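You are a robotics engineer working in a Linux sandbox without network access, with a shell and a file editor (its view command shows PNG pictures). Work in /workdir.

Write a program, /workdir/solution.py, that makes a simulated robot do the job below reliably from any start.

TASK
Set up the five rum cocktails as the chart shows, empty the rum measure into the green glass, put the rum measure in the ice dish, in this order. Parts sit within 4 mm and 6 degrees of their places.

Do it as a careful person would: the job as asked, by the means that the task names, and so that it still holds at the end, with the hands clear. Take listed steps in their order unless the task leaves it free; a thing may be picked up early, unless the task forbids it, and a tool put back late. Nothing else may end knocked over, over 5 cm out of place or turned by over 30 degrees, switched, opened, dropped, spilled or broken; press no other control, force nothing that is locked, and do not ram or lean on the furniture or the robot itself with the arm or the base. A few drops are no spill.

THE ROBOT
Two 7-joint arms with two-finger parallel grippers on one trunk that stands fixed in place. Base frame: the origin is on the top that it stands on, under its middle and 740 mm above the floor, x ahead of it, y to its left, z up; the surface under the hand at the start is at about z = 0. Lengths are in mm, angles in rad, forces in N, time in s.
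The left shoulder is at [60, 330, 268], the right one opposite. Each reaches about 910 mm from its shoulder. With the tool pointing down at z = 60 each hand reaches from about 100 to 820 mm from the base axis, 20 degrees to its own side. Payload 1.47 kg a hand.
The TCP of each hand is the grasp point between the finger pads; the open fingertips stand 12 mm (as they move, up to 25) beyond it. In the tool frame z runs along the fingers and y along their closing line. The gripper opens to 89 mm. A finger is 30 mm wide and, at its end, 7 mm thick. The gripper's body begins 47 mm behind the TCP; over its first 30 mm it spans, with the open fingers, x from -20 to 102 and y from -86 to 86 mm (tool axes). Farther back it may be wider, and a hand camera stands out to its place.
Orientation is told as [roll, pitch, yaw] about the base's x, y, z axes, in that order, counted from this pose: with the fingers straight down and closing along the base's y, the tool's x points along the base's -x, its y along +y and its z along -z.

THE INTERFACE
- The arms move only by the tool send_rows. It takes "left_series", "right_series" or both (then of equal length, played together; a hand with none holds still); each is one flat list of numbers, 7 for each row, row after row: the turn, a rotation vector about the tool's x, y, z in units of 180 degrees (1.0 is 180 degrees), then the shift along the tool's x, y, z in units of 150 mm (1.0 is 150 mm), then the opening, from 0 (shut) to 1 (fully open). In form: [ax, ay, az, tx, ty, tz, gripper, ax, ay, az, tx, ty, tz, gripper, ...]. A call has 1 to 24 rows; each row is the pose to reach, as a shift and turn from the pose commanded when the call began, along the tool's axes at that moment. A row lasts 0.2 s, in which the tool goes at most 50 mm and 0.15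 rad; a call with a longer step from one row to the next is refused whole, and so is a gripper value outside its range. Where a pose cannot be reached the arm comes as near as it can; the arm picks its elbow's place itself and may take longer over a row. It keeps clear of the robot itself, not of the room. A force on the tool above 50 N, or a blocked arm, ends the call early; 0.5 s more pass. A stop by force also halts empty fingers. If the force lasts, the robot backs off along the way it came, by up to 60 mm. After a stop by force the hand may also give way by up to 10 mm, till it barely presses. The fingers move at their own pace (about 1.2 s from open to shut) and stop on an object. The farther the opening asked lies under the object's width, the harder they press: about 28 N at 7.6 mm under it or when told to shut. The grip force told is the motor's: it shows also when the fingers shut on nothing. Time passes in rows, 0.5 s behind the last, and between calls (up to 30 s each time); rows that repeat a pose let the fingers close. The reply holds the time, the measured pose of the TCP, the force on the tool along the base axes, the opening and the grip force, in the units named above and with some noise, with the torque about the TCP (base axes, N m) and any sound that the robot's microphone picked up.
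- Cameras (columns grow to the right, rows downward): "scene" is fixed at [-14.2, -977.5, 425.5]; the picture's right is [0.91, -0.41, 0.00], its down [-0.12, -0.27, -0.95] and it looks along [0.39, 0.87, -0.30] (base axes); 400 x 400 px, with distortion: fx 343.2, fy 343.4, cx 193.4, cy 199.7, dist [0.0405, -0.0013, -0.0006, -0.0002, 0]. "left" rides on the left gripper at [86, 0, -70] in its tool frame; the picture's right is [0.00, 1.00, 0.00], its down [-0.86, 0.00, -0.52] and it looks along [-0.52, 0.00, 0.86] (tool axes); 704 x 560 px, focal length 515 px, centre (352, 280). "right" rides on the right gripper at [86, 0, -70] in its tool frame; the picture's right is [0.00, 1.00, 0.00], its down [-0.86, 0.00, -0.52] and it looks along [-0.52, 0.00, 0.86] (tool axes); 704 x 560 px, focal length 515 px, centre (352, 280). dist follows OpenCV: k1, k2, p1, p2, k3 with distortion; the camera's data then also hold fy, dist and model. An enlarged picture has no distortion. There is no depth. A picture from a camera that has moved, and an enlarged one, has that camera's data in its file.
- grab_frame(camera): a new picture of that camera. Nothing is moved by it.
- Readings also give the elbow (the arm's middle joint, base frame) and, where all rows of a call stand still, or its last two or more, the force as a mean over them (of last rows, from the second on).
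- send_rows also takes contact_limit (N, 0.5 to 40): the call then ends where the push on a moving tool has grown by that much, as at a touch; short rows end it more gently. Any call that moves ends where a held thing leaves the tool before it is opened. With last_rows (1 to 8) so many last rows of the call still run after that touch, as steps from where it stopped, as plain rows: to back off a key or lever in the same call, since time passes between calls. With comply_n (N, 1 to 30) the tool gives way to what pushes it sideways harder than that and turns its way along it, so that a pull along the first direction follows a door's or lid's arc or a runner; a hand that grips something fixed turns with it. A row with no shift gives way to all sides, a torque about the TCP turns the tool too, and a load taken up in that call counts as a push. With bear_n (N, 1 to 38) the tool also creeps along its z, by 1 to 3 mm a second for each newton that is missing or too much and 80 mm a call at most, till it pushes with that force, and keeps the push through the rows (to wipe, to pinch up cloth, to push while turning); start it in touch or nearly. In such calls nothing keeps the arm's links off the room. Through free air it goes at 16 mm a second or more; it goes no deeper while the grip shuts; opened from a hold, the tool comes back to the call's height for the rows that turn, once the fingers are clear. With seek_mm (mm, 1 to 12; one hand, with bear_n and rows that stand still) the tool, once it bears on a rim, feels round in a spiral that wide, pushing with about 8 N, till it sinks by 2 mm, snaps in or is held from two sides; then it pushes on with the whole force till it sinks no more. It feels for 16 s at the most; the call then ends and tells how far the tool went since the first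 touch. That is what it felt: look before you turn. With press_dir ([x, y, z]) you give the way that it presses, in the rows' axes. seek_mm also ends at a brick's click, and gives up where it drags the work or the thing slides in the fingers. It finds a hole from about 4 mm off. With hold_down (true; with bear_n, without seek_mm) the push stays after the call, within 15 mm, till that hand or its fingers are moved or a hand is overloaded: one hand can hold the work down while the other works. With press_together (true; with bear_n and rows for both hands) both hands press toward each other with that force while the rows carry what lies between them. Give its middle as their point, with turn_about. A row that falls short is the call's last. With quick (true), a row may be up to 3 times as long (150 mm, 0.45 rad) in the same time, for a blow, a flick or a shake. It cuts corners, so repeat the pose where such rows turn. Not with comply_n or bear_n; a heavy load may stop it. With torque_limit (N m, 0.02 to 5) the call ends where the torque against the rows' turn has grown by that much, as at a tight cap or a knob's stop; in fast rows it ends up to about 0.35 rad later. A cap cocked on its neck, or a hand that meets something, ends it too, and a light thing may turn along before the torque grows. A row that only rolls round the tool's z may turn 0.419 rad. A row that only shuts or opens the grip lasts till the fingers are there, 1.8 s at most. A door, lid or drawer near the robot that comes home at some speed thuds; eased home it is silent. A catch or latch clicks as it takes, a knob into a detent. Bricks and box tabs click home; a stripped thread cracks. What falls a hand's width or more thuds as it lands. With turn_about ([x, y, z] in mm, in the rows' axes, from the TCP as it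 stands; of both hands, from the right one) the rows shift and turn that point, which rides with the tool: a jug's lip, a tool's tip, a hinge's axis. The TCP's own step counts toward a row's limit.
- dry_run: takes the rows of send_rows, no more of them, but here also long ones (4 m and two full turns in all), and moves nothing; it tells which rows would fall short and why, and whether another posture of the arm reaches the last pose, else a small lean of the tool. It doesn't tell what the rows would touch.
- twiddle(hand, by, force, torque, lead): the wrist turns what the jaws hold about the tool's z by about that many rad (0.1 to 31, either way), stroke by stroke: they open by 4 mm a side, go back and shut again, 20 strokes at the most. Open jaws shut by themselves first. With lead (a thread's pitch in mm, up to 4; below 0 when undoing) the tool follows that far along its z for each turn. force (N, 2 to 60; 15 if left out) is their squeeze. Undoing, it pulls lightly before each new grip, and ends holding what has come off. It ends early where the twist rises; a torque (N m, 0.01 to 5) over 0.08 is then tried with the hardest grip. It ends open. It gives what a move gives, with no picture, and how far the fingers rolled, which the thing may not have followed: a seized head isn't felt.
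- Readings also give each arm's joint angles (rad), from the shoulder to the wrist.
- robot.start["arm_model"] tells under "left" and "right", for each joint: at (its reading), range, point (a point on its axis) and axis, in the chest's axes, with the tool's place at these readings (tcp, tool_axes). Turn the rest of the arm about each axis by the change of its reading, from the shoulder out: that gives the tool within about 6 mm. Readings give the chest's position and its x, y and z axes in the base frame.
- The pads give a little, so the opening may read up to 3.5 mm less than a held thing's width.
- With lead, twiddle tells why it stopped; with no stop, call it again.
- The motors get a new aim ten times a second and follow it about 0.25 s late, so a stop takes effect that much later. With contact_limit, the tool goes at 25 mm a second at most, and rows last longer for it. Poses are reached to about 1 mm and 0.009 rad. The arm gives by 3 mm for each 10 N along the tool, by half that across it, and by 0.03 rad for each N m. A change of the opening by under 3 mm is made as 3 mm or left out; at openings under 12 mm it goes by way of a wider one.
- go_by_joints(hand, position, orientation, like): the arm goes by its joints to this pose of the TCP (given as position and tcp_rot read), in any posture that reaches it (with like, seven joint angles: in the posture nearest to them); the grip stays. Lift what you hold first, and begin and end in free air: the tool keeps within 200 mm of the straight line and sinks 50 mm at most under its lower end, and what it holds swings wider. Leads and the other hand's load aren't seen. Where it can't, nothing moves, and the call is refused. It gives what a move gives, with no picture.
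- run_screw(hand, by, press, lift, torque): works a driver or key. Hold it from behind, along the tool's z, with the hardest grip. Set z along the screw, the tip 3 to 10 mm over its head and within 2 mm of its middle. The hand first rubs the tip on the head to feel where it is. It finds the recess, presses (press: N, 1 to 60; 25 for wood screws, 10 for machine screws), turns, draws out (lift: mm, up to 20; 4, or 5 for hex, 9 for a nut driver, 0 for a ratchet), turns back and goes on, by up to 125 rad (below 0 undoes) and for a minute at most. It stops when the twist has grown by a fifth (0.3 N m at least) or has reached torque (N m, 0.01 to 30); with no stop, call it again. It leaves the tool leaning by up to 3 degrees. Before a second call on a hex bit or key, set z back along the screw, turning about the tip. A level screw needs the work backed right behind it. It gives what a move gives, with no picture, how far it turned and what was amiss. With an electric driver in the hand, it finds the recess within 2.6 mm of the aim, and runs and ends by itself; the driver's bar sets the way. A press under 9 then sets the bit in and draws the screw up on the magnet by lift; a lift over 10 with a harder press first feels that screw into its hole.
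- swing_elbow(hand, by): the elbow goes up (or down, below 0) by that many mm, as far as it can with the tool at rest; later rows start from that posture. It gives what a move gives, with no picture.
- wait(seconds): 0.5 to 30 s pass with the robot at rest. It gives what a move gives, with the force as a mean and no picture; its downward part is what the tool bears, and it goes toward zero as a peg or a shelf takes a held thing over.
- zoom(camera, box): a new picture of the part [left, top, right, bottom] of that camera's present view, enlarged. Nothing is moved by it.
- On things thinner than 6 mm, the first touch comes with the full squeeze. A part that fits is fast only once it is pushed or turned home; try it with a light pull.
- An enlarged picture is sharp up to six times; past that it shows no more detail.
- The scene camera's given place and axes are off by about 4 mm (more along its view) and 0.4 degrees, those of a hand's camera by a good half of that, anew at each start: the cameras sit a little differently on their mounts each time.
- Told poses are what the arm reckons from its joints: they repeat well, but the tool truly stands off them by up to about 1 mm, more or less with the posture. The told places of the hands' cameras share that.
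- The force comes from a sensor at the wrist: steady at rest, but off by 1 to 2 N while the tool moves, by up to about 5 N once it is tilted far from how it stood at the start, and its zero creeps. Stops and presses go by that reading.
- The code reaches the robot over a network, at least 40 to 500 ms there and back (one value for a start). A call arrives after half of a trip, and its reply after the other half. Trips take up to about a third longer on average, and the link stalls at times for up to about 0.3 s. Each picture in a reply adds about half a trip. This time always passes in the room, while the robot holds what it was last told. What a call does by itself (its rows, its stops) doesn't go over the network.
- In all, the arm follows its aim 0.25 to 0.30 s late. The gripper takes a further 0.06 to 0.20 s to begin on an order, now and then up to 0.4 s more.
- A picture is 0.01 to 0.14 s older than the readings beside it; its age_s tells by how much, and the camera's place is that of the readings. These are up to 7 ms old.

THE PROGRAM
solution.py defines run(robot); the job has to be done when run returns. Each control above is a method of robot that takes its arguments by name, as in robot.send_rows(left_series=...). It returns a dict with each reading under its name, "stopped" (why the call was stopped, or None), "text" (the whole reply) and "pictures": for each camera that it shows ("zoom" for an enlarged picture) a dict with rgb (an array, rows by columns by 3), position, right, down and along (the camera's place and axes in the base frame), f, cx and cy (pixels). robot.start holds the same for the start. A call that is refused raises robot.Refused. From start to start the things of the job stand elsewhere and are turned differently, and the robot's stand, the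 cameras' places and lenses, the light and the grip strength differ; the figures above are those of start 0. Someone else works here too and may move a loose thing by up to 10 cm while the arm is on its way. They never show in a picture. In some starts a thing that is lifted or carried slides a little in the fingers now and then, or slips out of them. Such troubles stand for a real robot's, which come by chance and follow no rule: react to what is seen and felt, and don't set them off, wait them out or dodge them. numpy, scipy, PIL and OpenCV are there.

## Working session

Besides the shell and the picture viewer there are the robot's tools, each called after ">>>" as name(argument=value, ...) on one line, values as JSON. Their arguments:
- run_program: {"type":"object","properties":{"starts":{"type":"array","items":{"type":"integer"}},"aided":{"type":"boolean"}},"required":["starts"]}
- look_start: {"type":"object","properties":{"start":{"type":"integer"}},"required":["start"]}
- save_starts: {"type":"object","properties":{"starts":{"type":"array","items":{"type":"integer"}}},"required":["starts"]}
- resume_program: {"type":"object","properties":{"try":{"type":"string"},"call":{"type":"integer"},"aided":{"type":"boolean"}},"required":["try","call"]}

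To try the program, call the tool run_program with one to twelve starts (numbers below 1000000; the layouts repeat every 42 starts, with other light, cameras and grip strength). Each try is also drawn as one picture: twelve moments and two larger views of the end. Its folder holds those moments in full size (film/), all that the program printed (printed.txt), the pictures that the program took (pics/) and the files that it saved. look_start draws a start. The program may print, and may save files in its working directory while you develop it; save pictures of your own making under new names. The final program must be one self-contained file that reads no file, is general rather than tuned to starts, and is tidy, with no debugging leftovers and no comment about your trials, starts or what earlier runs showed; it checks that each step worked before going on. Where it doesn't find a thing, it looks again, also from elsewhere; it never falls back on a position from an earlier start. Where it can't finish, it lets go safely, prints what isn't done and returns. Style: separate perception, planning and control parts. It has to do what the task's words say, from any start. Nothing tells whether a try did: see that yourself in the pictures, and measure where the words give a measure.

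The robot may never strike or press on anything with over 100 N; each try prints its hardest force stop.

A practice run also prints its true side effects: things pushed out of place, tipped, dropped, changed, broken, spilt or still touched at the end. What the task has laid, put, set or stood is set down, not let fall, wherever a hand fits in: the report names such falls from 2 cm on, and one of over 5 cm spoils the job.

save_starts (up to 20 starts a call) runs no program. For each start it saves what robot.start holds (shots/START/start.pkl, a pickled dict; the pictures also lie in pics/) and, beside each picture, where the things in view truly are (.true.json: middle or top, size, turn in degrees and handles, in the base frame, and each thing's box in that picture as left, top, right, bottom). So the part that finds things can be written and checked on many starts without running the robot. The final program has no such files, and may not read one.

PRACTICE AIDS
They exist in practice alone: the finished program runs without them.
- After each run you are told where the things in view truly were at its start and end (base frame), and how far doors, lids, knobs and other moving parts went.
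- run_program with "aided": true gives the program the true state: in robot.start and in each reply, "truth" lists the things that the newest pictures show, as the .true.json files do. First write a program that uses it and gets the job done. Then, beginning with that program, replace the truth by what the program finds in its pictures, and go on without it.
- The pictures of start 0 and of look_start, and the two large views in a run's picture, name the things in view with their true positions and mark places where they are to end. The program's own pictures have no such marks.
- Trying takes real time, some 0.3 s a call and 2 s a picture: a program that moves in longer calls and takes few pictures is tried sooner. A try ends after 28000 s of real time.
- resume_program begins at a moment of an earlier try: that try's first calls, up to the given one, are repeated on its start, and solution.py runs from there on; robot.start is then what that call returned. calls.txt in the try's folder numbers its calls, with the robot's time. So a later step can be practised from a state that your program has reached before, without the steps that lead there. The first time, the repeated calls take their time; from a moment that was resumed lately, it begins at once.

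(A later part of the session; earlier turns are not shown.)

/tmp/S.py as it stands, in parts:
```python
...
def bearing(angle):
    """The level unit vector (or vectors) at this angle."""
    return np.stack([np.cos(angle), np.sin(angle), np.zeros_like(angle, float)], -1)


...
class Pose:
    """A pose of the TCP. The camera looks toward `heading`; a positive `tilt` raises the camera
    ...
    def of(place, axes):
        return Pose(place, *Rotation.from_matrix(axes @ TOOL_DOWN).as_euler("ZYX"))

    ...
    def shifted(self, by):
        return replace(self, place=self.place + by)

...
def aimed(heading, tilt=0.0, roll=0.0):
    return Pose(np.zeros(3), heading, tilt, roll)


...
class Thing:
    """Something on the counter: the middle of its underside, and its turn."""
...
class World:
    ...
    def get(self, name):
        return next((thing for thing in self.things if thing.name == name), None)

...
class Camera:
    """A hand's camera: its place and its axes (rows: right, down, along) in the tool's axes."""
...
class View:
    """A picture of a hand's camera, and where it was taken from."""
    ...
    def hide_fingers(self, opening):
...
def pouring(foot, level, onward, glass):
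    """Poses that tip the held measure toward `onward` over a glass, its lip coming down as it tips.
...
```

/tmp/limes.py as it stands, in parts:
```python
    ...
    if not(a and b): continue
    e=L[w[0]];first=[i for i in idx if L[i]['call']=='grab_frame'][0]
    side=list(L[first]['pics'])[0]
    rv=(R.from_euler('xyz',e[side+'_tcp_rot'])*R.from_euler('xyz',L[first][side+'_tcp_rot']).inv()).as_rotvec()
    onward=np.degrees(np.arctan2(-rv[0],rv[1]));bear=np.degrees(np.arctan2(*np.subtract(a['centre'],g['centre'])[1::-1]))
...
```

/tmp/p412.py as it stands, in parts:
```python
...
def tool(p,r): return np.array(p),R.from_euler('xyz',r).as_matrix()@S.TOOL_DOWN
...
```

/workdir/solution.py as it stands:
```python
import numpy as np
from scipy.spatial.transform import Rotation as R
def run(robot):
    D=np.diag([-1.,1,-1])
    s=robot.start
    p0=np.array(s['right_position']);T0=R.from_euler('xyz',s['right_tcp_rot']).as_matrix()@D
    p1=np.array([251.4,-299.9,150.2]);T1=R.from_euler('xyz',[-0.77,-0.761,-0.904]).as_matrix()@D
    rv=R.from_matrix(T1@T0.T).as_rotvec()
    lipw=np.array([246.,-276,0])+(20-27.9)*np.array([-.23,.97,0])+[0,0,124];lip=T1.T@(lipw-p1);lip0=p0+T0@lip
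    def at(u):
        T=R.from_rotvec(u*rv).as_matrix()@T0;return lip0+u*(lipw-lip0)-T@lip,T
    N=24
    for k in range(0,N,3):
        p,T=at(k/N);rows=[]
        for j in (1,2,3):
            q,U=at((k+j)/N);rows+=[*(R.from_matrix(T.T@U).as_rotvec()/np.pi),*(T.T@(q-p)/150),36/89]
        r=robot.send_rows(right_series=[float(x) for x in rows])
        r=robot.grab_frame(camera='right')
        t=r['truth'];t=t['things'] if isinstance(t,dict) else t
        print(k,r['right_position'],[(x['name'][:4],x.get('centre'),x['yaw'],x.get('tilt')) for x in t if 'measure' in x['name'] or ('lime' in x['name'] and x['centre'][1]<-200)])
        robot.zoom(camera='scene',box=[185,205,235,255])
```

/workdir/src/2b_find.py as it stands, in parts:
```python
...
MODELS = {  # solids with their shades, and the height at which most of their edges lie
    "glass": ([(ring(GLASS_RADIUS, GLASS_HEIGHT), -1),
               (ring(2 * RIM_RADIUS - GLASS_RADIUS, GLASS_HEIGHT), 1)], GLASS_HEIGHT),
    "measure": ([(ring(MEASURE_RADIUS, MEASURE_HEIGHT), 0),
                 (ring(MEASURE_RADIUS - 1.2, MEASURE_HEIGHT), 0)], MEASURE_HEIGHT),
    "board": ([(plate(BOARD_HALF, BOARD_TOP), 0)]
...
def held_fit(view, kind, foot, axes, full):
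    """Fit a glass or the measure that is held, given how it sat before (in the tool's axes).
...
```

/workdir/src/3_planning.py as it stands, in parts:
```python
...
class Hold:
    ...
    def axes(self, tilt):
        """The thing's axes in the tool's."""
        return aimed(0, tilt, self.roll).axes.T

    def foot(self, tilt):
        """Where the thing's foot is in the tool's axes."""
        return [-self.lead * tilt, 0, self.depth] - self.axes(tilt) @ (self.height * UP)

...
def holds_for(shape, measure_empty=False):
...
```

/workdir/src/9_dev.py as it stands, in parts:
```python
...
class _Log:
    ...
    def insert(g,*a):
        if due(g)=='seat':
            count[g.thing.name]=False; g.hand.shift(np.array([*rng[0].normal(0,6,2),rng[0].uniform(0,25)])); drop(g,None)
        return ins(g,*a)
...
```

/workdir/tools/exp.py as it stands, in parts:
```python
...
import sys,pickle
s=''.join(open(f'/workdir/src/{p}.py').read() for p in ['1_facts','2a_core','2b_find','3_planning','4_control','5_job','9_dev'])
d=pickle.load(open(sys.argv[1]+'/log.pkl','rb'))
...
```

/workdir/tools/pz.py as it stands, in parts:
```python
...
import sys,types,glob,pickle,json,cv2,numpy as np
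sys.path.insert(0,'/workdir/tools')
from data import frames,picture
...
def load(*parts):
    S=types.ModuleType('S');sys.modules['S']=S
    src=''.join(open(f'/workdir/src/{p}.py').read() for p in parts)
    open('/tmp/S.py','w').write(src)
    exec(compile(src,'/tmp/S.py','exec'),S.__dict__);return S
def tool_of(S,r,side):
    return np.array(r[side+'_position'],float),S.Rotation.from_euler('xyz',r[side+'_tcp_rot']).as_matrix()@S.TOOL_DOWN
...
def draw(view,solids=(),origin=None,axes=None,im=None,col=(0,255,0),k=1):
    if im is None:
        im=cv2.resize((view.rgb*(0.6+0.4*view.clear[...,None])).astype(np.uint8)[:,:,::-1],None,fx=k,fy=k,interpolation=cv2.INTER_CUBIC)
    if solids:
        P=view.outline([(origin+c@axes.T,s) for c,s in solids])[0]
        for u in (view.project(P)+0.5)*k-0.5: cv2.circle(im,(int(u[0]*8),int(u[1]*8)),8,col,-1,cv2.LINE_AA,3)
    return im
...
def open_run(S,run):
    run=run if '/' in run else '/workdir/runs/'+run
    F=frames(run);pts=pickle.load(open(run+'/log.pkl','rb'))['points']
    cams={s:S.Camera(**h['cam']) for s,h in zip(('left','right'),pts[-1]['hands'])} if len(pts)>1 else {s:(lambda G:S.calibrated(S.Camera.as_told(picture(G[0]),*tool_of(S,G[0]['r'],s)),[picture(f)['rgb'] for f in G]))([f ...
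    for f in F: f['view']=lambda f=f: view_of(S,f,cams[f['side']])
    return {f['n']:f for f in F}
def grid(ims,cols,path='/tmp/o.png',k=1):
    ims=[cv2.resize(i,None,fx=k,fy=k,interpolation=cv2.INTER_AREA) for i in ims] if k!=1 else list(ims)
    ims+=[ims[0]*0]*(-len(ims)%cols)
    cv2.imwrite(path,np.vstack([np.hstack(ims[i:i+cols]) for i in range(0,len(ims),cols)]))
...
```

```bash
cd /workdir && sed -i "s/print(k,r\['right_position'\],/print(k,/" solution.py && sed -i "s/first=\[i for i in idx if L\[i\]\['call'\]=='grab_frame'\]\[0\]/first=[i for i in idx if L[i]['call']=='grab_frame'][0];prev=max(i for i in range(first) if L[i]['call']=='send_rows')/; s/L\[first\]\[side+'_tcp_rot'\]/L[prev][side+'_tcp_rot']/" /tmp/limes.py && python3 /tmp/limes.py | sort -k3 -n | sed 's/_start/ /; s/rel //; s/dyaw //' | paste - - 
```

```text
038 20 -141 z 147 0.0 d [0. 0. 0.]	054 324 -105 z 140 0.0 d [0. 0. 0.]
041 18  -99 z 145 0.0 d [0. 0. 0.]	045 102  -99 z 147 0.0 d [0. 0. 0.]
050 312  -99 z 144 0.0 d [0. 0. 0.]	038 3  -74 z 148 0.0 d [0. 0. 0.]
041 45  -74 z 147 0.0 d [0. 0. 0.]	051 312  -66 z 135 0.0 d [0. 0. 0.]
038 39  -62 z 148 0.0 d [0. 0. 0.]	051 39  -59 z 148 0.0 d [0. 0. 0.]
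045 105  -58 z 148 0.0 d [0. 0. 0.]	051 105  -58 z 147 0.0 d [0. 0. 0.]
052 86  -58 z 137 0.0 d [0. 0. 0.]	051 316  -57 z 148 0.0 d [0. 0. 0.]
052 316  -57 z 147 0.0 d [0. 0. 0.]	050 315  -56 z 147 0.0 d [0. 0. 0.]
050 316  -55 z 149 0.0 d [0. 0. 0.]	045 92  -51 z 147 0.0 d [0. 0. 0.]
052 50  -51 z 148 0.0 d [0. 0. 0.]	043 50  -50 z 148 0.0 d [0. 0. 0.]
050 302  -50 z 148 0.0 d [0. 0. 0.]	045 86  -44 z 135 0.0 d [0. 0. 0.]
041 44  -43 z 136 0.0 d [0. 0. 0.]	052 101  -15 z 146 0.0 d [0. 0. 0.]
038 38  -12 z 148 0.0 d [0. 0. 0.]	054 320  -12 z 148 0.0 d [0. 0. 0.]
045 101  -11 z 146 0.0 d [0. 0. 0.]	051 51  -11 z 148 0.0 d [0. 0. 0.]
050 303  -10 z 148 0.0 d [0. 0. 0.]	051 303   -7 z 149 0.0 d [0. 0. 0.]
033 34   -6 z 149 0.0 d [0. 0. 0.]	058 412   -4 z 147 0.0 d [0. 0. 0.]
041 31   -3 z 148 0.0 d [0. 0. 0.]	045 71   -2 z 144 0.0 d [0. 0. 0.]
054 323   -2 z 145 0.0 d [0. 0. 0.]	054 325   -2 z 149 0.0 d [0. 0. 0.]
033 31   -1 z 144 0.0 d [0. 0. 0.]	052 13    3 z 149 0.0 d [0. 0. 0.]
043 53    5 z 148 0.0 d [0. 0. 0.]	050 13    5 z 149 0.0 d [0. 0. 0.]
050 307    5 z 147 0.0 d [0. 0. 0.]	038 41    6 z 149 0.0 d [0. 0. 0.]
043 55    7 z 147 0.0 d [0. 0. 0.]	041 47   12 z 150 0.0 d [0. 0. 0.]
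052 47   13 z 148 0.0 d [0. 0. 0.]	038 29   14 z 149 0.0 d [0. 0. 0.]
043 48   20 z 135 0.0 d [0. 0. 0.]	041 42   25 z 147 0.0 d [0. 0. 0.]
054 327   27 z 136 0.0 d [0. 0. 0.]	041 33   30 z 136 0.0 d [0. 0. 0.]
042 15   30 z 147 0.0 d [0. 0. 0.]	043 57   30 z 145 0.0 d [0. 0. 0.]
050 309   31 z 147 0.0 d [0. 0. 0.]	045 69   32 z 136 0.0 d [0. 0. 0.]
054 321   32 z 138 0.0 d [0. 0. 0.]	043 54   43 z 136 0.0 d [0. 0. 0.]
052 19   43 z 135 0.0 d [0. 0. 0.]	038 12   44 z 136 0.0 d [0. 0. 0.]
040 12   44 z 137 0.0 d [0. 0. 0.]	051 4   44 z 139 0.0 d [0. 0. 0.]
038 40   45 z 137 0.0 d [0. 0. 0.]	041 46   45 z 136 0.0 d [0. 0. 0.]
043 49   45 z 138 0.0 d [0. 0. 0.]	038 19   46 z 135 0.0 d [0. 0. 0.]
039 19   46 z 135 0.0 d [0. 0. 0.]	043 52   53 z 138 0.0 d [0. 0. 0.]
045 100   60 z 138 0.0 d [0. 0. 0.]	054 326   61 z 136 0.0 d [0. 0. 0.]
033 32   63 z 138 0.0 d [0. 0. 0.]	038 36   63 z 136 0.0 d [0. 0. 0.]
045 78   63 z 136 0.0 d [0. 0. 0.]	052 78   63 z 138 0.0 d [0. 0. 0.]
043 56   72 z 139 0.0 d [0. 0. 0.]	050 308   73 z 137 0.0 d [0. 0. 0.]
033 24   84 z 149 0.0 d [0. 0. 0.]	051 28   84 z 148 0.0 d [0. 0. 0.]
051 238   85 z 148 0.0 d [0. 0. 0.]	052 28   85 z 146 0.0 d [0. 0. 0.]
053 28   86 z 147 0.0 d [0. 0. 0.]	054 322   88 z 149 0.0 d [0. 0. 0.]
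038 37   90 z 147 0.0 d [0. 0. 0.]	041 43   91 z 147 0.0 d [0. 0. 0.]
043 51  108 z 149 0.0 d [0. 0. 0.]	
```

>>> resume_program(try="057_start412", call=497, aided=true)

```text
start 412: the program ran to its end; ended at 837 s after 24 calls; force stops 0; side effects: fl measure is still touched; something was spilt; picture: runs/062_start412/film.png
truly, at the start (base frame, mm): tasting board middle [292.0, -97.0, 11.0], turned 79.0 degrees; green glass middle [465.0, -158.0, 41.0], turned -127.0 degrees; ice block middle [311.0, 375.0, 20.0], turned -27.0 degrees; lime wheel middle [324.0, -458.0, 27.0], turned -102.0 degrees; blue glass middle [465.0, 85.0, 41.0], turned 161.0 degrees; lime wheel middle [258.0, -443.0, 27.0], turned -102.0 degrees; orange glass middle [447.0, 221.0, 41.0], turned -143.0 degrees; ice block middle [330.0, 433.0, 20.0], turned -13.0 degrees; orange wheel middle [391.0, -472.0, 33.0], turned -102.0 degrees; yellow glass middle [499.0, -348.0, 41.0], turned 118.0 degrees; pineapple wedge middle [291.0, -451.0, 27.0], turned -102.0 degrees; red glass middle [472.0, -28.0, 41.0], turned 1.0 degrees; lemon wheel middle [358.0, -465.0, 30.0], turned -102.0 degrees; rum measure middle [207.0, 264.0, 28.0], turned 171.0 degrees; recipe chart middle [644.0, 122.0, 133.0], turned -92.0 degrees; garnish rack middle [324.0, -458.0, 9.0], turned -102.0 degrees
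truly, at the end (base frame, mm): tasting board middle [292.0, -97.0, 11.0], turned 79.0 degrees; green glass middle [246.0, -276.0, 54.0], turned -112.0 degrees; lime wheel middle [239.0, -250.0, 92.0], turned 109.0 degrees; blue glass middle [263.0, -185.0, 54.0], turned 132.0 degrees; lime wheel middle [254.0, -160.0, 92.0], turned 109.0 degrees; orange glass middle [279.0, -94.0, 54.0], turned -158.0 degrees; orange wheel middle [270.0, -69.0, 92.0], turned 109.0 degrees; red glass middle [313.0, 85.0, 54.0], turned 15.0 degrees; rum measure middle [252.0, -306.0, 150.0], turned -156.0 degrees; dish top [349.0, 395.0, 4.0], turned -18.0 degrees; garnish rack middle [324.0, -458.0, 9.0], turned -102.0 degrees; leaflet middle [658.0, -330.0, 133.0], turned -88.0 degrees
0 [('lime', [239.0, -250.0, 92.0], 109.0, 2), ('rum ', [255.0, -321.0, 132.0], 155.0, 63)]
3 [('lime', [239.0, -250.0, 92.0], 109.0, 2), ('rum ', [255.0, -320.0, 135.0], 160.0, 68)]
6 [('lime', [239.0, -250.0, 92.0], 109.0, 2), ('rum ', [254.0, -318.0, 137.0], 165.0, 73)]
9 [('lime', [239.0, -250.0, 92.0], 109.0, 2), ('rum ', [255.0, -316.0, 140.0], 172.0, 78)]
12 [('lime', [239.0, -250.0, 92.0], 109.0, 2), ('rum ', [254.0, -313.0, 143.0], 180.0, 83)]
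15 [('lime', [239.0, -250.0, 92.0], 109.0, 2), ('rum ', [253.0, -312.0, 145.0], -172.0, 88)]
18 [('lime', [239.0, -250.0, 92.0], 109.0, 2), ('rum ', [253.0, -308.0, 147.0], -164.0, 93)]
21 [('lime', [239.0, -250.0, 92.0], 109.0, 2), ('rum ', [252.0, -306.0, 150.0], -156.0, 98)]
```

```bash
cd /workdir && python3 - <<'E'
import cv2,glob,numpy as np
Z=sorted(glob.glob('/workdir/runs/062_start412/pics/*zoom.png'));H=sorted(glob.glob('/workdir/runs/062_start412/pics/*right.png'))[-8:]
z=[cv2.resize(cv2.imread(p),(400,400),interpolation=cv2.INTER_AREA) for p in Z];h=[cv2.resize(cv2.imread(p),(400,318),interpolation=cv2.INTER_AREA) for p in H]
cv2.imwrite('/tmp/o.png',np.vstack([np.hstack(z[:4]),np.hstack(h[:4]),np.hstack(z[4:]),np.hstack(h[4:])]))
E
```

```text
(no output)
```

View /tmp/o.png

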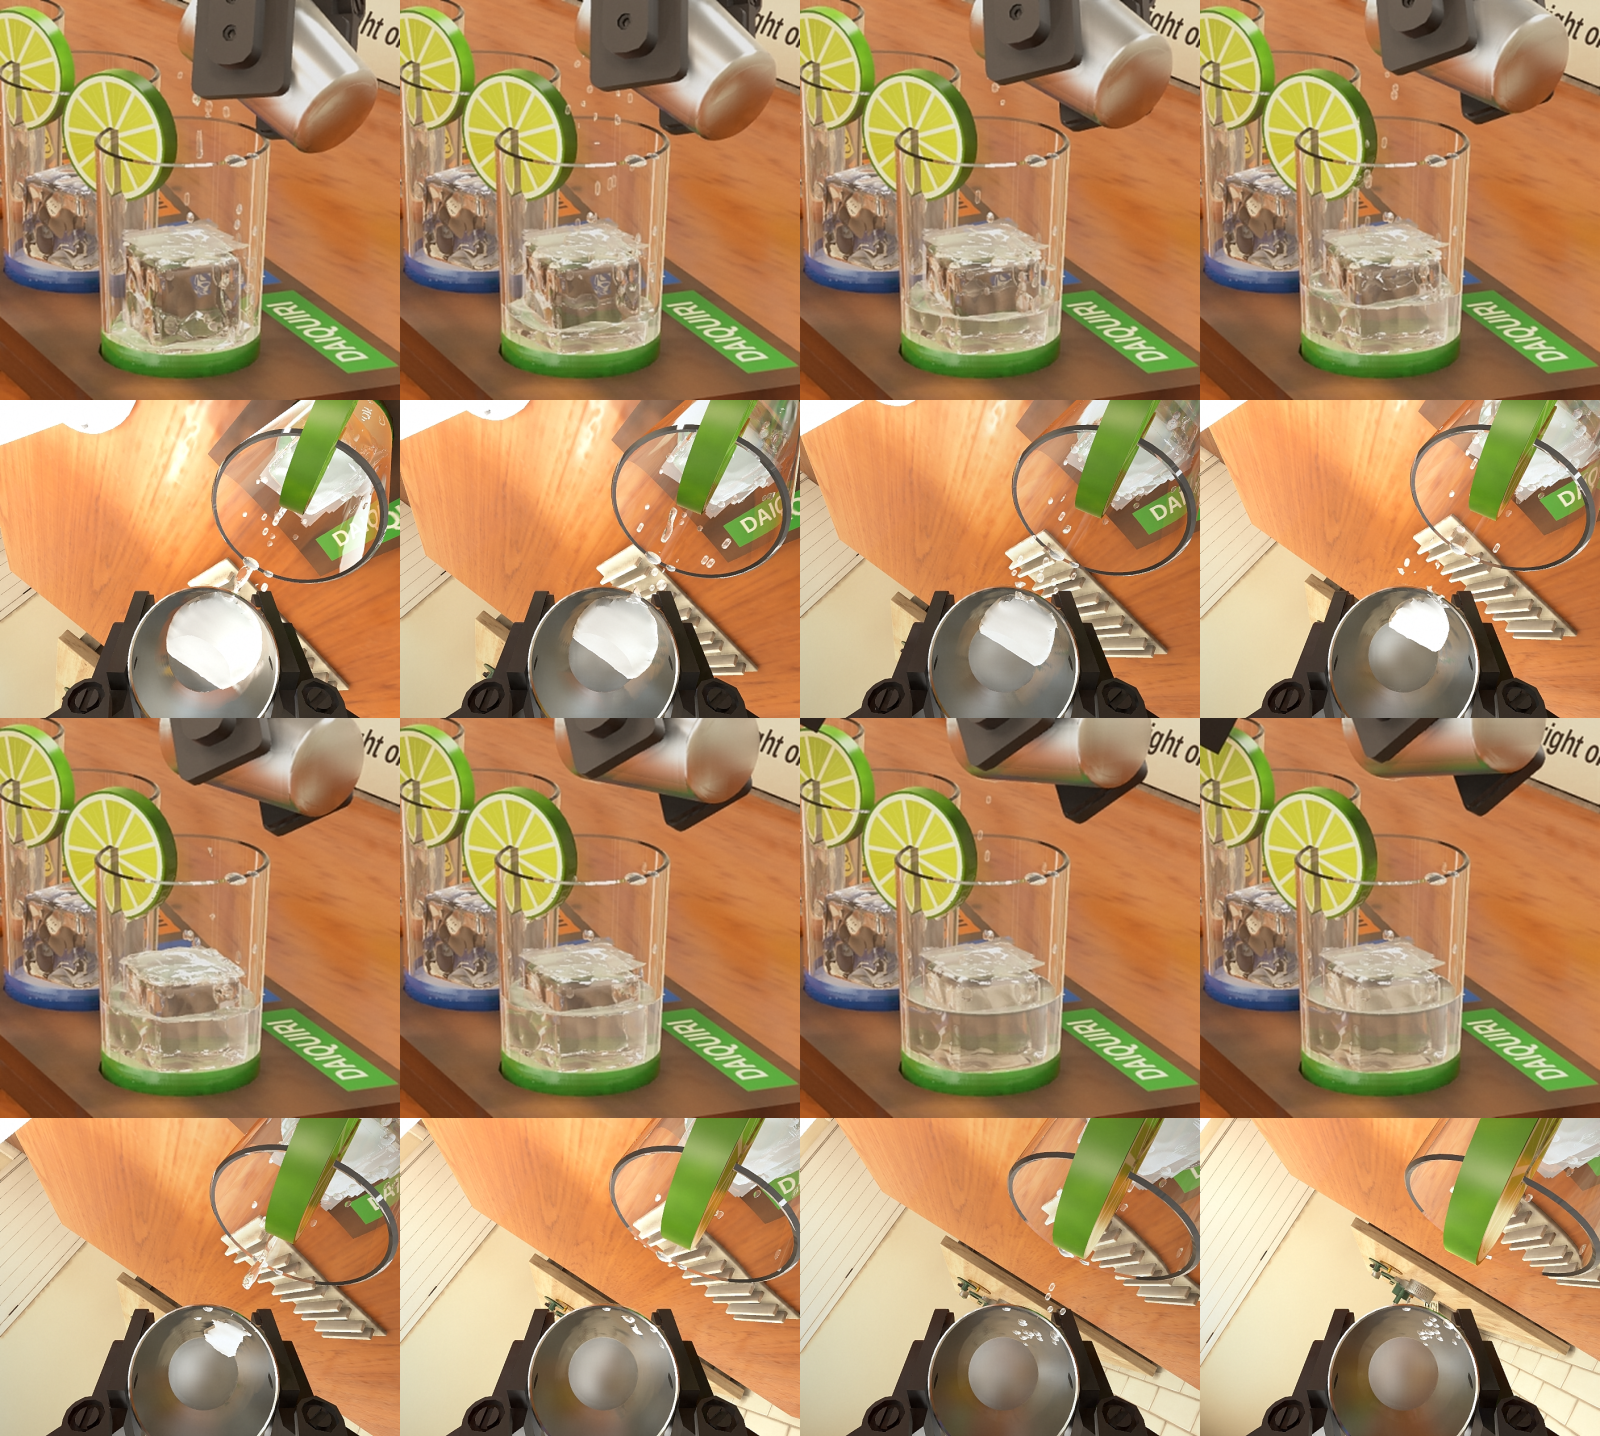

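```bash
cd /workdir && grep -n "^class Hold" -A50 src/3_planning.py | sed -n 1,52p; cat > /tmp/sit.py <<'E'
import sys;sys.path.insert(0,'/workdir/tools')
from pz import *
S=load('1_facts','2a_core','2b_find','3_planning');R=S.Rotation
H=S.holds_for('measure')[0]
print('expected middle',[(t,H.foot(t)+H.axes(t)@[0,0,28]) for t in H.tilts])
out=[]
for run in sorted(glob.glob('/workdir/runs/0[345]*_start*')):
    try: d=pickle.load(open(run+'/log.pkl','rb'))
    except Exception: continue
    L=d['log'];idx=[i for i,e in enumerate(L) if any(s[0]=='pour' for s in e['stack'])]
    w=[i for i in idx if L[i]['call']=='wait']
    if not w: continue
    def things(e):
        T=e.get('truth') or [];return T['things'] if isinstance(T,dict) else T
    first=[i for i in idx if L[i]['call']=='grab_frame'][0];side=list(L[first]['pics'])[0]
    pk=max(i for i in range(first) if any(s[0]=='close' for s in L[i]['stack']) and L[i]['call']=='send_rows')
    p0,T0=tool_of(S,L[pk],side);tilt=S.Pose.of(p0,T0).tilt
    e=L[w[0]];p,T=tool_of(S,e,side);m=[t for t in things(e) if t['name']=='rum measure'];g=[t for t in things(e) if t['name']=='green glass']
    if not m: continue
    m=m[0];up=T@T0.T@S.UP;tip=np.degrees(np.arccos(up[2]))
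    loc=T0@T.T@(np.array(m['centre'])-p);h=S.bearing(S.Pose.of(p0,T0).heading)
    out.append((run.split('/')[-1].replace('_start',' '),round(tilt,2),round(m['tilt']-tip),round(loc@h,1),round(loc[2],1)))
for o in sorted(out,key=lambda o:o[2])[:10]+sorted(out,key=lambda o:o[2])[-6:]: print(o)
a=np.array([o[1:] for o in out]);print(len(a));print(np.percentile(a,[0,5,25,50,75,95,100],axis=0))
T0=S.aimed(0,.95).axes
print('412:',T0@[-0.64,0.49,4.6])
E
python3 /tmp/sit.py
```

```text
180:class Hold:
181-    """How a kind of thing is held."""
182-
183-    width: float  # of the thing between the fingers
184-    opening: float  # on the way to it
185-    squeezes: tuple  # the openings to ask for, the gentlest first
186-    height: float  # of the grip over the thing's foot
187-    depth: float  # how far beyond the TCP the grip is
188-    turns: tuple  # the headings that suit the thing, against its own yaw
189-    tilts: tuple  # the tilts that may be used while the thing is upright, the best first
190-    lead: float = 0.0  # how far the grip moves to the fingers' lower corner for each rad of tilt
191-    cost: float = 0.0  # what speaks against it
192-    roll: float = 0.0  # a quarter turn for a vessel that is held by its two ends
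193-    spin: float = 0.0  # of the hand about the axis of a lying vessel
194-
195-    def axes(self, tilt):
196-        """The thing's axes in the tool's."""
197-        return aimed(0, tilt, self.roll).axes.T
198-
199-    def foot(self, tilt):
200-        """Where the thing's foot is in the tool's axes."""
201-        return [-self.lead * tilt, 0, self.depth] - self.axes(tilt) @ (self.height * UP)
202-
203-    def can_stand(self, tilt):
204-        """Whether a vessel that is held so can be set down upright."""
205-        return not self.roll and min(RIGHTING_TILTS) - 0.1 < tilt < max(RIGHTING_TILTS) + 0.1
206-
207-    def over_lying(self, thing, tilt):
208-        """The aim of a hand on a lying vessel that has this tilt once the vessel is upright."""
209-        on_upright = aimed(self.spin + np.pi * (tilt > 0), tilt, self.roll)
210-        return Pose.of(thing.foot, thing.axes @ on_upright.axes)
211-
212-
213-def holds_for(shape, measure_empty=False):
214-    leans, steep = (0.0, 0.25, -0.25, 0.45, -0.45), (0.65, -0.65)
215-    if shape in FRUIT_SIZES:  # barely squeezed: fruit is soft
216-        hold = Hold(FRUIT_THICKNESS, 18.0, (6.3, 6.15, 6.0), FRUIT_SIZES[shape][1] - 14,
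217-                    tip_reach(FRUIT_THICKNESS), (0, np.pi), leans)
218-        # Fingers that lean steeply take it higher up, or they would open against the glass's rim.
219-        return [hold, replace(hold, height=hold.height + 2.5, tilts=steep, cost=steep[0])]
220-    if shape == "ice":  # by its top edge: the fingers do not fit into a glass with it
221-        return [Hold(ICE_SIDE, 46.0, (26.0,), ICE_SIDE - 7, tip_reach(ICE_SIDE), ANY_HEADING[::6],
222-                     leans + steep, 12.0)]
223-    if shape == "glass":
224-        return [Hold(57.0, 76.0, (50.0,), 62.0, 0.0, ANY_HEADING, (0.0, 0.3, 0.6, -0.3, 0.85))]
225-    if shape == "measure":  # to pour, the hand leans against the way that it will tip
226-        tilts = (0.45, 0.15, 0.75, -0.7) if measure_empty else (0.95, 1.1, 0.8, -0.65, -0.8)
227-        return [Hold(42.0, 66.0, (36.0,), 40.0, 0.0, ANY_HEADING, tilts)]
228-    return holds_for_lying(*VESSELS[shape.removeprefix("lying ")])
229-
230-
expected middle [(0.95, array([-9.76,  0.  ,  6.98])), (1.1, array([-10.69,   0.  ,   5.44])), (0.8, array([-8.61,  0.  ,  8.36])), (-0.65, array([7.26, 0.  , 9.55])), (-0.8, array([8.61, 0.  , 8.36]))]
('041 45', np.float64(0.96), -5, np.float64(-2.7), np.float64(-11.2))
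('050 308', np.float64(0.95), -5, np.float64(-3.3), np.float64(-12.5))
('044 63', np.float64(0.95), -3, np.float64(-1.4), np.float64(-12.0))
('050 312', np.float64(0.8), -3, np.float64(-2.0), np.float64(-12.6))
('052 13', np.float64(0.95), -3, np.float64(-2.0), np.float64(-10.3))
('038 3', np.float64(0.95), -1, np.float64(-0.8), np.float64(-12.5))
('043 50', np.float64(0.95), -1, np.float64(-0.7), np.float64(-12.2))
('045 105', np.float64(0.96), -1, np.float64(-1.2), np.float64(-12.1))
('045 71', np.float64(0.96), -1, np.float64(-0.5), np.float64(-11.4))
('050 315', np.float64(0.95), -1, np.float64(-0.3), np.float64(-12.1))
('054 323', np.float64(0.95), 0, np.float64(-1.0), np.float64(-12.4))
('054 325', np.float64(0.95), 0, np.float64(-0.2), np.float64(-12.4))
('054 326', np.float64(0.95), 0, np.float64(0.2), np.float64(-12.7))
('054 327', np.float64(0.95), 0, np.float64(0.8), np.float64(-12.1))
('058 412', np.float64(0.95), 0, np.float64(-1.5), np.float64(-12.6))
('052 316', np.float64(0.95), 1, np.float64(-0.1), np.float64(-11.7))
89
[[ -0.8   -5.    -3.3  -22.7 ]
 [ -0.8   -2.2   -2.28 -13.  ]
 [  0.95   0.    -0.9  -12.4 ]
 [  0.95   0.    -0.3  -12.1 ]
 [  0.95   0.     0.1  -11.7 ]
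 [  0.96   0.     0.9  -10.98]
 [  1.11   1.     1.3   -9.3 ]]
412: [-3.37  0.49 -3.2 ]
```

```bash
cd /workdir && cat runs/057_start412/pics/{503,535}_right.json | cut -c1-60; echo; grep -n "^def candidates" -A32 src/2b_find.py; sed -n 308,345p src/4_control.py; grep -n "    def lower" -A22 src/4_control.py; grep -n "    def settle" -A22 src/4_control.py; cat > /tmp/q412.py <<'E'
import sys;sys.path.insert(0,'/workdir/tools')
from pz import *
S=load('1_facts','2a_core','2b_find','3_planning');R=S.Rotation;S.print=lambda *a:0
pts=pickle.load(open('/workdir/runs/058_start412/log.pkl','rb'))['points'];h=pts[-1]['hands'][1];cam=S.Camera(**h['cam']);told=S.Camera(**h['told'])
H=S.holds_for('measure')[0]
def view(path):
    j=json.load(open(path+'.json'));ax=np.array([j['right'],j['down'],j['along']]);T=ax.T@told.axes;p=np.array(j['position'])-T@told.place
    v=S.View(cv2.imread(path+'.png')[:,:,::-1].copy(),cam,p,T);v.hide_fingers(41);return v
ims=[]
for path,full in(('057_start412/pics/545_right',1),('057_start412/pics/553_right',0),('057_start412/pics/557_right',0)):
    v=view('/workdir/runs/'+path);fit=S.held_fit(v,'measure',H.foot(.95),H.axes(.95),full)
    foot=v.tool.T@(fit.origin-v.tcp);tilt=S.Pose.of(foot,fit.axes.T@v.tool).tilt
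    print(path,H.axes(.95).T@(foot-H.foot(.95)),np.degrees(tilt-.95),fit.support)
    im=draw(v,S.MODELS['measure'][0],fit.origin,fit.axes);ims.append(draw(v,S.MODELS['measure'][0],v.tcp+v.tool@H.foot(.95),v.tool@H.axes(.95),im,(0,0,255))[260:,150:560])
grid(ims,3)
E
python3 /tmp/q412.py
```

```text
{"position": [215.6, 261.0, 201.2], "right": [0.2609, 0.9653

230:def candidates(views, kind, count, middle, span):
231-    """What looks like things of a kind, with how much it does, best first."""
232-    turns = np.arange(0, SYMMETRY.get(kind, 0.01), np.radians(2 if kind == "board" else 4))
233-    found = []
234-    for guess, _ in search(views, Thing(kind, middle), span, turns, count):
235-        thing, merit = refined(views, guess)
236-        if kind in ("dish", "rack", "measure"):
237-            merit *= min(0.2 + paleness(views, thing), 1)
238-        found.append((thing, merit))
239-    return sorted(found, key=lambda pair: -pair[1])
240-
241-
242-def find_ice(views, middle, yaw, reach, count):
243-    """Ice blocks that lie within a square about `middle`, the clearest first."""
244-    span = int(1.42 * reach)
245-    offsets = box(*[np.arange(-span, span + 1)] * 2, (0,)).reshape(2 * span + 1, -1, 3)
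246-    inside = np.abs(offsets @ upright(yaw)).max(2) <= reach
247-    scores = sparkle(views, middle + ICE_SIDE / 2 * UP, span)
248-    scores = cv2.blur((scores - np.median(scores[inside])) * inside, (31, 31))
249-    print("  ice peaks", [round(float(scores[x, y]), 2) for x, y in peaks(scores + 1, 4, 34)])  #dev
250-    nearest = min(views, key=lambda view: level_distance(view.eye, middle))
251-    blocks = []
252-    for x, y in peaks(scores - 0.09, count, 1.1 * ICE_SIDE):
253-        guess = Thing("ice", middle + offsets[x, y], yaw)
254-        blocks += [block for block, _ in search([nearest], guess, 4, QUARTER_TURNS)] or [guess]
255-    return blocks
256-
257-
258-def fruit_shapes(views, rack):
259-    """For each kind of fruit, how well its outline fits what stands in each of the slots."""
260-    racks = [(view, fit_thing(view, rack)) for view in views]
261-    racks = [(view, fit) for view, fit in racks if fit.visible >= 0.5 and fit.support >= 0.4]
262-    shapes = {kind: np.zeros(len(SLOTS)) for kind in FRUIT_SIZES}
                return True
            hand.set_opening(hold.opening)
        return False

    def insert(self, seat, depth, groping, within, limit):
        """Lower the thing by `depth` till it rests in its seat, groping for that if need be."""
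        hand = self.hand
        for _ in range(20):
            self.inspect()
            over = seat + groping.aim() + (depth + 3.5) * UP
            self.move_to(over)
            hand.settle(self.foot, over, within)
            above = hand.pose
            if hand.lower(6.5, 0.7 * limit, 0.55 * limit) and self.height_over(seat) > depth - 2:
                print("  missed", at_height(over - seat, 0), hand.in_base(self.foot) - seat)  #dev
                groping.missed(hand.in_base(self.foot) - seat)
            elif hand.lower(self.height_over(seat) + 5, limit, limit):
                print("  insert", at_height(over - seat, 0), hand.in_base(self.foot) - seat, hand.read("contact_force"))  #dev
                if self.height_over(seat) < depth / 2:
                    return
            else: print("  no touch")  #dev
            hand.follow([above], step=5)
        raise Trouble(f"the {self.thing.name} does not go into its place")
141:    def lower(self, by, limit, step=4.0):
142-        """Go down until the push grows by `limit`. Returns whether something was touched."""
143-        return self.shift(-by * UP, step=step, contact_limit=limit)
144-
145-    def settle(self, tool_point, target, within):
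146-        """Correct the arm's small following error until a point of the tool is at the target.
147-
148-        The joints ignore very small steps, so each correction is made with a little hop.
149-        `within` holds the tolerances along the heading, across it and in height.
150-        """
151-        frame = np.array([bearing(self.pose.heading), bearing(self.pose.heading + np.pi / 2), UP])
152-        for attempt in range(8):
153-            error = target - self.in_base(tool_point)
154-            if np.all(np.abs(frame @ error) < np.multiply(within, 1 + 0.1 * attempt)):
155-                break
156-            goal = self.pose.shifted(error * (1.0 if np.linalg.norm(error) > 1.2 else 0.7))
157-            self.send([goal.shifted(3 * UP), goal, goal, goal])
158-
159-    def set_opening(self, opening):
160-        self.opening = opening
161-        self.send([self.pose])
162-
163-    def holds(self, width):
145:    def settle(self, tool_point, target, within):
146-        """Correct the arm's small following error until a point of the tool is at the target.
147-
148-        The joints ignore very small steps, so each correction is made with a little hop.
149-        `within` holds the tolerances along the heading, across it and in height.
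150-        """
151-        frame = np.array([bearing(self.pose.heading), bearing(self.pose.heading + np.pi / 2), UP])
152-        for attempt in range(8):
153-            error = target - self.in_base(tool_point)
154-            if np.all(np.abs(frame @ error) < np.multiply(within, 1 + 0.1 * attempt)):
155-                break
156-            goal = self.pose.shifted(error * (1.0 if np.linalg.norm(error) > 1.2 else 0.7))
157-            self.send([goal.shifted(3 * UP), goal, goal, goal])
158-
159-    def set_opening(self, opening):
160-        self.opening = opening
161-        self.send([self.pose])
162-
163-    def holds(self, width):
164-        return self.read("finger_force") > 1.0 and abs(self.read("width") - width) < 4.0
165-
166-    # ---- getting about
167-
057_start412/pics/545_right [0.14 0.4  6.92] -0.00018089800698076048 0.808867540545069
057_start412/pics/553_right [-8.34  0.55  8.23] -10.086504199950776 0.6193871408911213
057_start412/pics/557_right [-7.81  0.19 13.27] -10.522912723382056 0.7218262120588174
```

View /tmp/o.png

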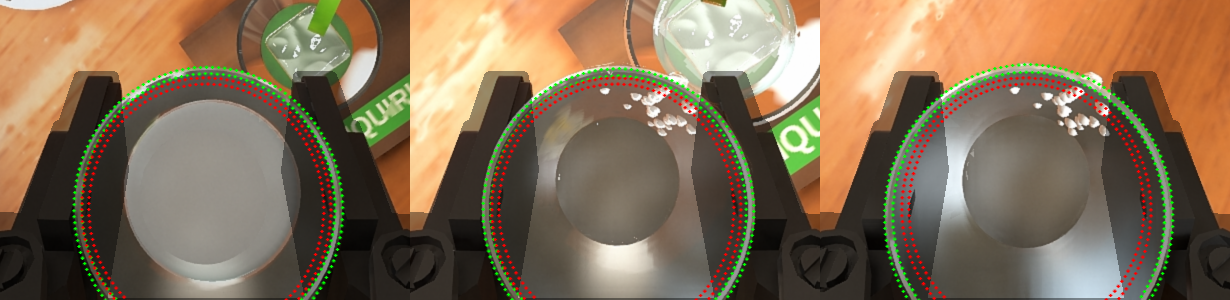

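```bash
cd /workdir && grep -n "    def follow" -A32 src/4_control.py; grep -n "    def send" -A26 src/4_control.py; grep -n "^def rank" -A24 src/3_planning.py; grep -n "class World" -A95 src/1_facts.py; python3 - <<'E'
import pickle
L=pickle.load(open('/workdir/runs/058_start412/log.pkl','rb'))['log']
i=[k for k,e in enumerate(L) if e['call']=='wait'][-1]
T=L[i]['truth'];print([t for t in (T['things'] if isinstance(T,dict) else T) if t['name'] in('green glass','rum measure')]);print([(e['call'],len(e['kw'].get('right_series',[]))//7) for e in L[i-4:i+3]])
E
```

```text
115:    def follow(self, poses, step=40.0, turn=0.13, **options):
116-        """Pass through the poses, easing in and out, by at most `step` mm and `turn` rad a row."""
117-        path = np.array([[*pose.place, *pose.angles] for pose in [self.pose, *poses]])
118-        path[:, 3] = np.unwrap(path[:, 3])
119-        legs = np.diff(path, axis=0)
120-        effort = np.max([np.linalg.norm(legs[:, :3], axis=1) / step,
121-                         np.abs(legs[:, 3:]) @ [1, 0.5, 0.5] / turn,
122-                         np.linalg.norm(legs[:, 3:], axis=1) / turn], 0)
123-        clock = np.concatenate([[0], np.cumsum(effort + 1e-9)])
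124-        calls = int(clock[-1] // (ROWS_PER_CALL - 4)) + 1
125-        span = clock[-1] / calls
126-        pace = np.array([0.4, *np.ones(int(np.ceil(max(span - 0.8, 0)))), 0.4, 0])
127-        for call in range(calls):
128-            moments = span * (call + np.cumsum(pace) / pace.sum())
129-            rows = np.stack([np.interp(moments, clock, column) for column in path.T], 1)
130-            if self.send([Pose(row[:3], *row[3:]) for row in rows], **options):
131-                return True
132-        return False
133-
134-    def shift(self, by, **options):
135-        return self.follow([self.pose.shifted(by)], **options)
136-
137-    def rise(self, height=CARRY_HEIGHT, **options):
138-        if self.aim_place[2] < height - 1:
139-            self.follow([self.pose.raised_to(height)], **options)
140-
141-    def lower(self, by, limit, step=4.0):
142-        """Go down until the push grows by `limit`. Returns whether something was touched."""
143-        return self.shift(-by * UP, step=step, contact_limit=limit)
144-
145-    def settle(self, tool_point, target, within):
146-        """Correct the arm's small following error until a point of the tool is at the target.
147-
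97:    def send(self, poses, **options):
98-        """Send one call. Returns whether it was ended by the touch that was asked for."""
99-        start, goal = self.aim_place, poses[-1]
100-        self.parked = False
101-        self.reading = self.robot.send_rows(**self.series(poses), **options)
102-        why = self.reading["stopped"]
103-        if not why and np.linalg.norm(self.place - goal.place) < 10:
104-            self.aim_place, self.aim_axes = goal.place, goal.axes
105-            return False
106-        if why and TOUCHED in why:
107-            line = (goal.place - start) / max(np.linalg.norm(goal.place - start), 1e-6)
108-            self.aim_place = start + line * (line @ (self.place - start))
109-            if not np.allclose(goal.axes, self.aim_axes, atol=0.01):
110-                self.aim_axes = self.axes
111-            return True
112-        self.accept(self.reading)
113-        raise Trouble(why or f"the {self.side} arm fell short")
114-
115-    def follow(self, poses, step=40.0, turn=0.13, **options):
116-        """Pass through the poses, easing in and out, by at most `step` mm and `turn` rad a row."""
117-        path = np.array([[*pose.place, *pose.angles] for pose in [self.pose, *poses]])
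118-        path[:, 3] = np.unwrap(path[:, 3])
119-        legs = np.diff(path, axis=0)
120-        effort = np.max([np.linalg.norm(legs[:, :3], axis=1) / step,
121-                         np.abs(legs[:, 3:]) @ [1, 0.5, 0.5] / turn,
122-                         np.linalg.norm(legs[:, 3:], axis=1) / turn], 0)
123-        clock = np.concatenate([[0], np.cumsum(effort + 1e-9)])
156:def rank(arm, room, candidates, opening, load=None):
157-    """The candidates (lists of poses of one length) that are in reach and clear, best first."""
158-    poses = [pose for candidate in candidates for pose in candidate]
159-    if not poses:
160-        return []
161-    joints, slack = arm.postures(poses)
162-    hand, links = spheres_at(poses, hand_spheres(opening)), arm.link_spheres(joints)
163-    gap = np.minimum(room.gap(hand), room.gap(links) / 2)
164-    if load is not None:
165-        gap = np.minimum(gap, room.gap(spheres_at(poses, load)))
166-    trunk = np.minimum(trunk_gap(arm, hand, 85), trunk_gap(arm, links, 45))
167-    twist = np.abs([arm.twist(pose) for pose in poses])
168-    bend = np.abs(joints[:, [2, 4]]).sum(1)
169-    doubt = list(map(room.doubt, poses, room.chart_gap(np.concatenate([hand, links], 1))))
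170-    gap, slack, trunk = np.reshape([gap, slack, trunk], (3, len(candidates), -1)).min(2)
171-    twist, bend, doubt = np.reshape([twist, bend, doubt], (3, len(candidates), -1)).max(2)
172-    merit = (np.minimum(gap / 10, 1) + np.minimum(slack, 0.5) + np.minimum(trunk / 25, 1)
173-             - 0.05 * twist - 0.1 * bend - doubt)
174-    good = (gap >= 2) & (slack > -0.03) & (trunk > -15) & (twist < 3.0)
175-    return sorted((Way(candidates[k], merit[k]) for k in np.flatnonzero(good)),
176-                  key=lambda way: -way.merit)
177-
178-
179-@dataclass(frozen=True)
180-class Hold:
205:class World:
206-    """What is known about the things on the counter."""
207-
208-    def __init__(self):
209-        self.things = []
210-        self.last_seen = {}  # things that have gone missing, by name
211-        self.failed_grips = []  # their poses; something unknown may be in the way there
212-        self.measure_empty = False
213-
214-    def get(self, name):
215-        return next((thing for thing in self.things if thing.name == name), None)
216-
217-    def loose(self, name):
218-        """The things of this name that have not been served yet."""
219-        return [thing for thing in self.things if thing.name == name and not thing.served]
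220-
221-    def unserved(self, name):
222-        """How many things of this name are still to be served."""
223-        return NEEDED[name] - sum(thing.served for thing in self.things if thing.name == name)
224-
225-    def lacks(self, names):
226-        """Those of the names of which a thing has gone missing, or is needed and not at hand."""
227-        return [name for name in names
228-                if name in self.last_seen or (self.unserved(name) and not self.loose(name))]
229-
230-    def well(self, colour):
231-        along = (COLOURS.index(colour) - 2) * WELL_PITCH
232-        return self.get("board").point(along, WELL_OFFSET, WELL_FLOOR)
233-
234-    def holder(self, thing):
235-        """The dish or the rack, for ice or fruit that is still in it."""
236-        holder = self.get(HOLDERS.get(thing.kind))
237-        return holder if holder and not thing.served and holder.gap_to(thing.foot) == 0 else None
238-
239-    def floor_at(self, point, size):
240-        """The height of what would carry a small thing of this size at a place."""
241-        board, dish = self.get("board"), self.get("dish")
242-        if board and board.gap_to(point) < size / 3:
243-            off_well = min(level_distance(point, self.well(colour)) for colour in COLOURS)
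244-            return WELL_FLOOR if off_well < WELL_RADIUS - size / 2 else BOARD_TOP
245-        return DISH_FLOOR if dish and dish.gap_to(point) == 0 else 0.0
246-
247-    def load_of(self, thing):
248-        """What lies in the dish or the rack, or has been served on the board."""
249-        if thing.kind == "board":
250-            return [other for other in self.things if other.served]
251-        return [other for other in self.things if self.holder(other) is thing]
252-
253-    def served_with(self, glass, kind):
254-        """The ice in a glass, or the fruit on it."""
255-        return next((thing for thing in self.things if thing.served and thing.kind == kind
256-                     and level_distance(thing.foot, glass.foot) < WELL_PITCH / 2), None)
257-
258-    def move(self, thing, found):
259-        """A thing has been seen better, or elsewhere; its load goes along with it."""
260-        for moved in [*self.load_of(thing), thing]:
261-            moved.foot = found.point(*(moved.foot - thing.foot) @ upright(thing.yaw))
262-            moved.yaw += found.yaw - thing.yaw
263-
264-    def forget(self, thing):
265-        """A thing is not where it was thought to be. A holder and its load go together."""
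266-        holder = self.holder(thing) or thing
267-        for gone in [holder, *self.load_of(holder), thing]:
268-            if gone in self.things and (gone is thing or not gone.served):
269-                self.things.remove(gone)
270-                self.last_seen[gone.name] = gone
271-        self.last_seen[thing.name] = thing
272-
273-    def add(self, thing):
274-        was = self.last_seen.pop(thing.name, None)
275-        if was and thing.kind == "board":
276-            self.move(was, thing)
277-        if was and thing.kind == "rack":  # its two ends look alike
278-            thing.yaw = was.yaw + wrap(thing.yaw - was.yaw, np.pi)
279-        self.things.append(thing)
[{'name': 'green glass', 'centre': [246.0, -277.0, 54.0], 'size': [58.0, 58.0, 82.0], 'yaw': -170.0, 'tilt': 0, 'foot_top_z': [13.0, 95.0]}, {'name': 'rum measure', 'centre': [253.0, -306.0, 149.0], 'size': [43.0, 42.0, 56.0], 'yaw': -149.0, 'tilt': 105, 'foot_top_z': [114.0, 185.0]}]
[('send_rows', 6), ('grab_frame', 0), ('send_rows', 21), ('send_rows', 21), ('wait', 0), ('send_rows', 18), ('grab_frame', 0)]
```

```bash
cd /workdir && cat > /tmp/mkpour.py <<'E'
import sys
body=''.join(l for p in ('1_facts','2a_core','2b_find','3_planning') for l in open(f'/workdir/src/{p}.py') if '#dev' not in l)
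body+='''
def run(robot):
    s=robot.start;R=Rotation
    def tool(p,r): return np.array(p,float),R.from_euler('xyz',r).as_matrix()@TOOL_DOWN
    now=Pose.of(*tool(s['right_position'],s['right_tcp_rot']))
    p1,T1=tool([251.4,-299.9,150.2],[-0.77,-0.761,-0.904])
    onward=np.array([-.235,.972,0]);level=R.from_rotvec(-np.radians(105)*np.cross(UP,onward)).as_matrix()@T1
    H=holds_for('measure')[0];foot=H.foot(.95)+H.axes(.95)@[.14,0,6.92]
    glass=Thing('glass',np.array([246.,-276.3,13]))
    P=pouring(foot,Pose.of(p1,level),onward,glass)[1:];off=p1-P[-1].place;print('lift',off)
    global POUR_PATH
    %s
    P=[p.shifted(off) for p in P]
    def follow(cur,poses,step,turn,rows_max=20):
        path=np.array([[*p.place,*p.angles] for p in [cur,*poses]]);path[:,3]=np.unwrap(path[:,3]);legs=np.diff(path,axis=0)
        effort=np.max([np.linalg.norm(legs[:,:3],axis=1)/step,np.abs(legs[:,3:])@[1,.5,.5]/turn,np.linalg.norm(legs[:,3:],axis=1)/turn],0)
        clock=np.concatenate([[0],np.cumsum(effort+1e-9)]);calls=int(clock[-1]//rows_max)+1;span=clock[-1]/calls
        pace=np.array([.4,*np.ones(int(np.ceil(max(span-.8,0)))),.4,0])
        for c in range(calls):
            m=span*(c+np.cumsum(pace)/pace.sum());rows=np.stack([np.interp(m,clock,col) for col in path.T],1);Q=[Pose(r[:3],*r[3:]) for r in rows];out=[]
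            for q in Q: out+=[*(R.from_matrix(cur.axes.T@q.axes).as_rotvec()/np.pi),*(cur.axes.T@(q.place-cur.place)/150),36/89]
            r=robot.send_rows(right_series=[float(x) for x in out]);cur=Q[-1];print(len(Q),r['stopped'],end='; ')
        return cur
    %s
    r=robot.grab_frame(camera='right');t=r['truth'];t=t['things'] if isinstance(t,dict) else t
    print([(x['name'][:4],x.get('centre'),x['yaw'],x.get('tilt')) for x in t if 'measure' in x['name'] or ('lime' in x['name'] and x['centre'][1]<-200)])
    robot.zoom(camera='scene',box=[175,205,245,275])
''' % (sys.argv[1],sys.argv[2])
open('/workdir/solution.py','w').write(body)
E
python3 /tmp/mkpour.py "pass" "cur=follow(now,P[4:],6,.04)" && python3 -c "import solution"
```

```text
(no output)
```

>>> resume_program(try="057_start412", call=497, aided=true)

```text
start 412: the program ran to its end; ended at 828 s after 3 calls; force stops 0; side effects: fl measure is still touched; picture: runs/063_start412/film.png
truly, at the start (base frame, mm): tasting board middle [292.0, -97.0, 11.0], turned 79.0 degrees; green glass middle [465.0, -158.0, 41.0], turned -127.0 degrees; ice block middle [311.0, 375.0, 20.0], turned -27.0 degrees; lime wheel middle [324.0, -458.0, 27.0], turned -102.0 degrees; blue glass middle [465.0, 85.0, 41.0], turned 161.0 degrees; lime wheel middle [258.0, -443.0, 27.0], turned -102.0 degrees; orange glass middle [447.0, 221.0, 41.0], turned -143.0 degrees; ice block middle [330.0, 433.0, 20.0], turned -13.0 degrees; orange wheel middle [391.0, -472.0, 33.0], turned -102.0 degrees; yellow glass middle [499.0, -348.0, 41.0], turned 118.0 degrees; pineapple wedge middle [291.0, -451.0, 27.0], turned -102.0 degrees; red glass middle [472.0, -28.0, 41.0], turned 1.0 degrees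; lemon wheel middle [358.0, -465.0, 30.0], turned -102.0 degrees; rum measure middle [207.0, 264.0, 28.0], turned 171.0 degrees; recipe chart middle [644.0, 122.0, 133.0], turned -92.0 degrees; garnish rack middle [324.0, -458.0, 9.0], turned -102.0 degrees
truly, at the end (base frame, mm): tasting board middle [292.0, -97.0, 11.0], turned 79.0 degrees; green glass middle [246.0, -276.0, 54.0], turned -112.0 degrees; lime wheel middle [232.0, -254.0, 92.0], turned 112.0 degrees; blue glass middle [263.0, -185.0, 54.0], turned 132.0 degrees; lime wheel middle [254.0, -160.0, 92.0], turned 109.0 degrees; orange glass middle [279.0, -94.0, 54.0], turned -158.0 degrees; orange wheel middle [270.0, -69.0, 92.0], turned 109.0 degrees; red glass middle [313.0, 85.0, 54.0], turned 15.0 degrees; rum measure middle [252.0, -306.0, 149.0], turned -156.0 degrees; dish top [349.0, 395.0, 4.0], turned -18.0 degrees; garnish rack middle [324.0, -458.0, 9.0], turned -102.0 degrees; leaflet middle [658.0, -330.0, 133.0], turned -88.0 degrees
lift [-0.3792222   0.21141828 14.60701341]
21 None; [('lime', [232.0, -254.0, 92.0], 112.0, 2), ('rum ', [252.0, -306.0, 149.0], -156.0, 98)]
```

```bash
cd /workdir && python3 /tmp/mkpour.py "pass" "cur=follow(now,P[4:],6,.02);robot.wait(seconds=2);r=robot.grab_frame(camera='right');t=r['truth'];t=t['things'] if isinstance(t,dict) else t;print([(x['centre'],x['yaw']) for x in t if 'lime' in x['name']]);cur=follow(cur,[P[5],P[4],now],15,.1);cur=follow(cur,P[4:],6,.04)" && python3 -c "import solution"
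```

```text
(no output)
```

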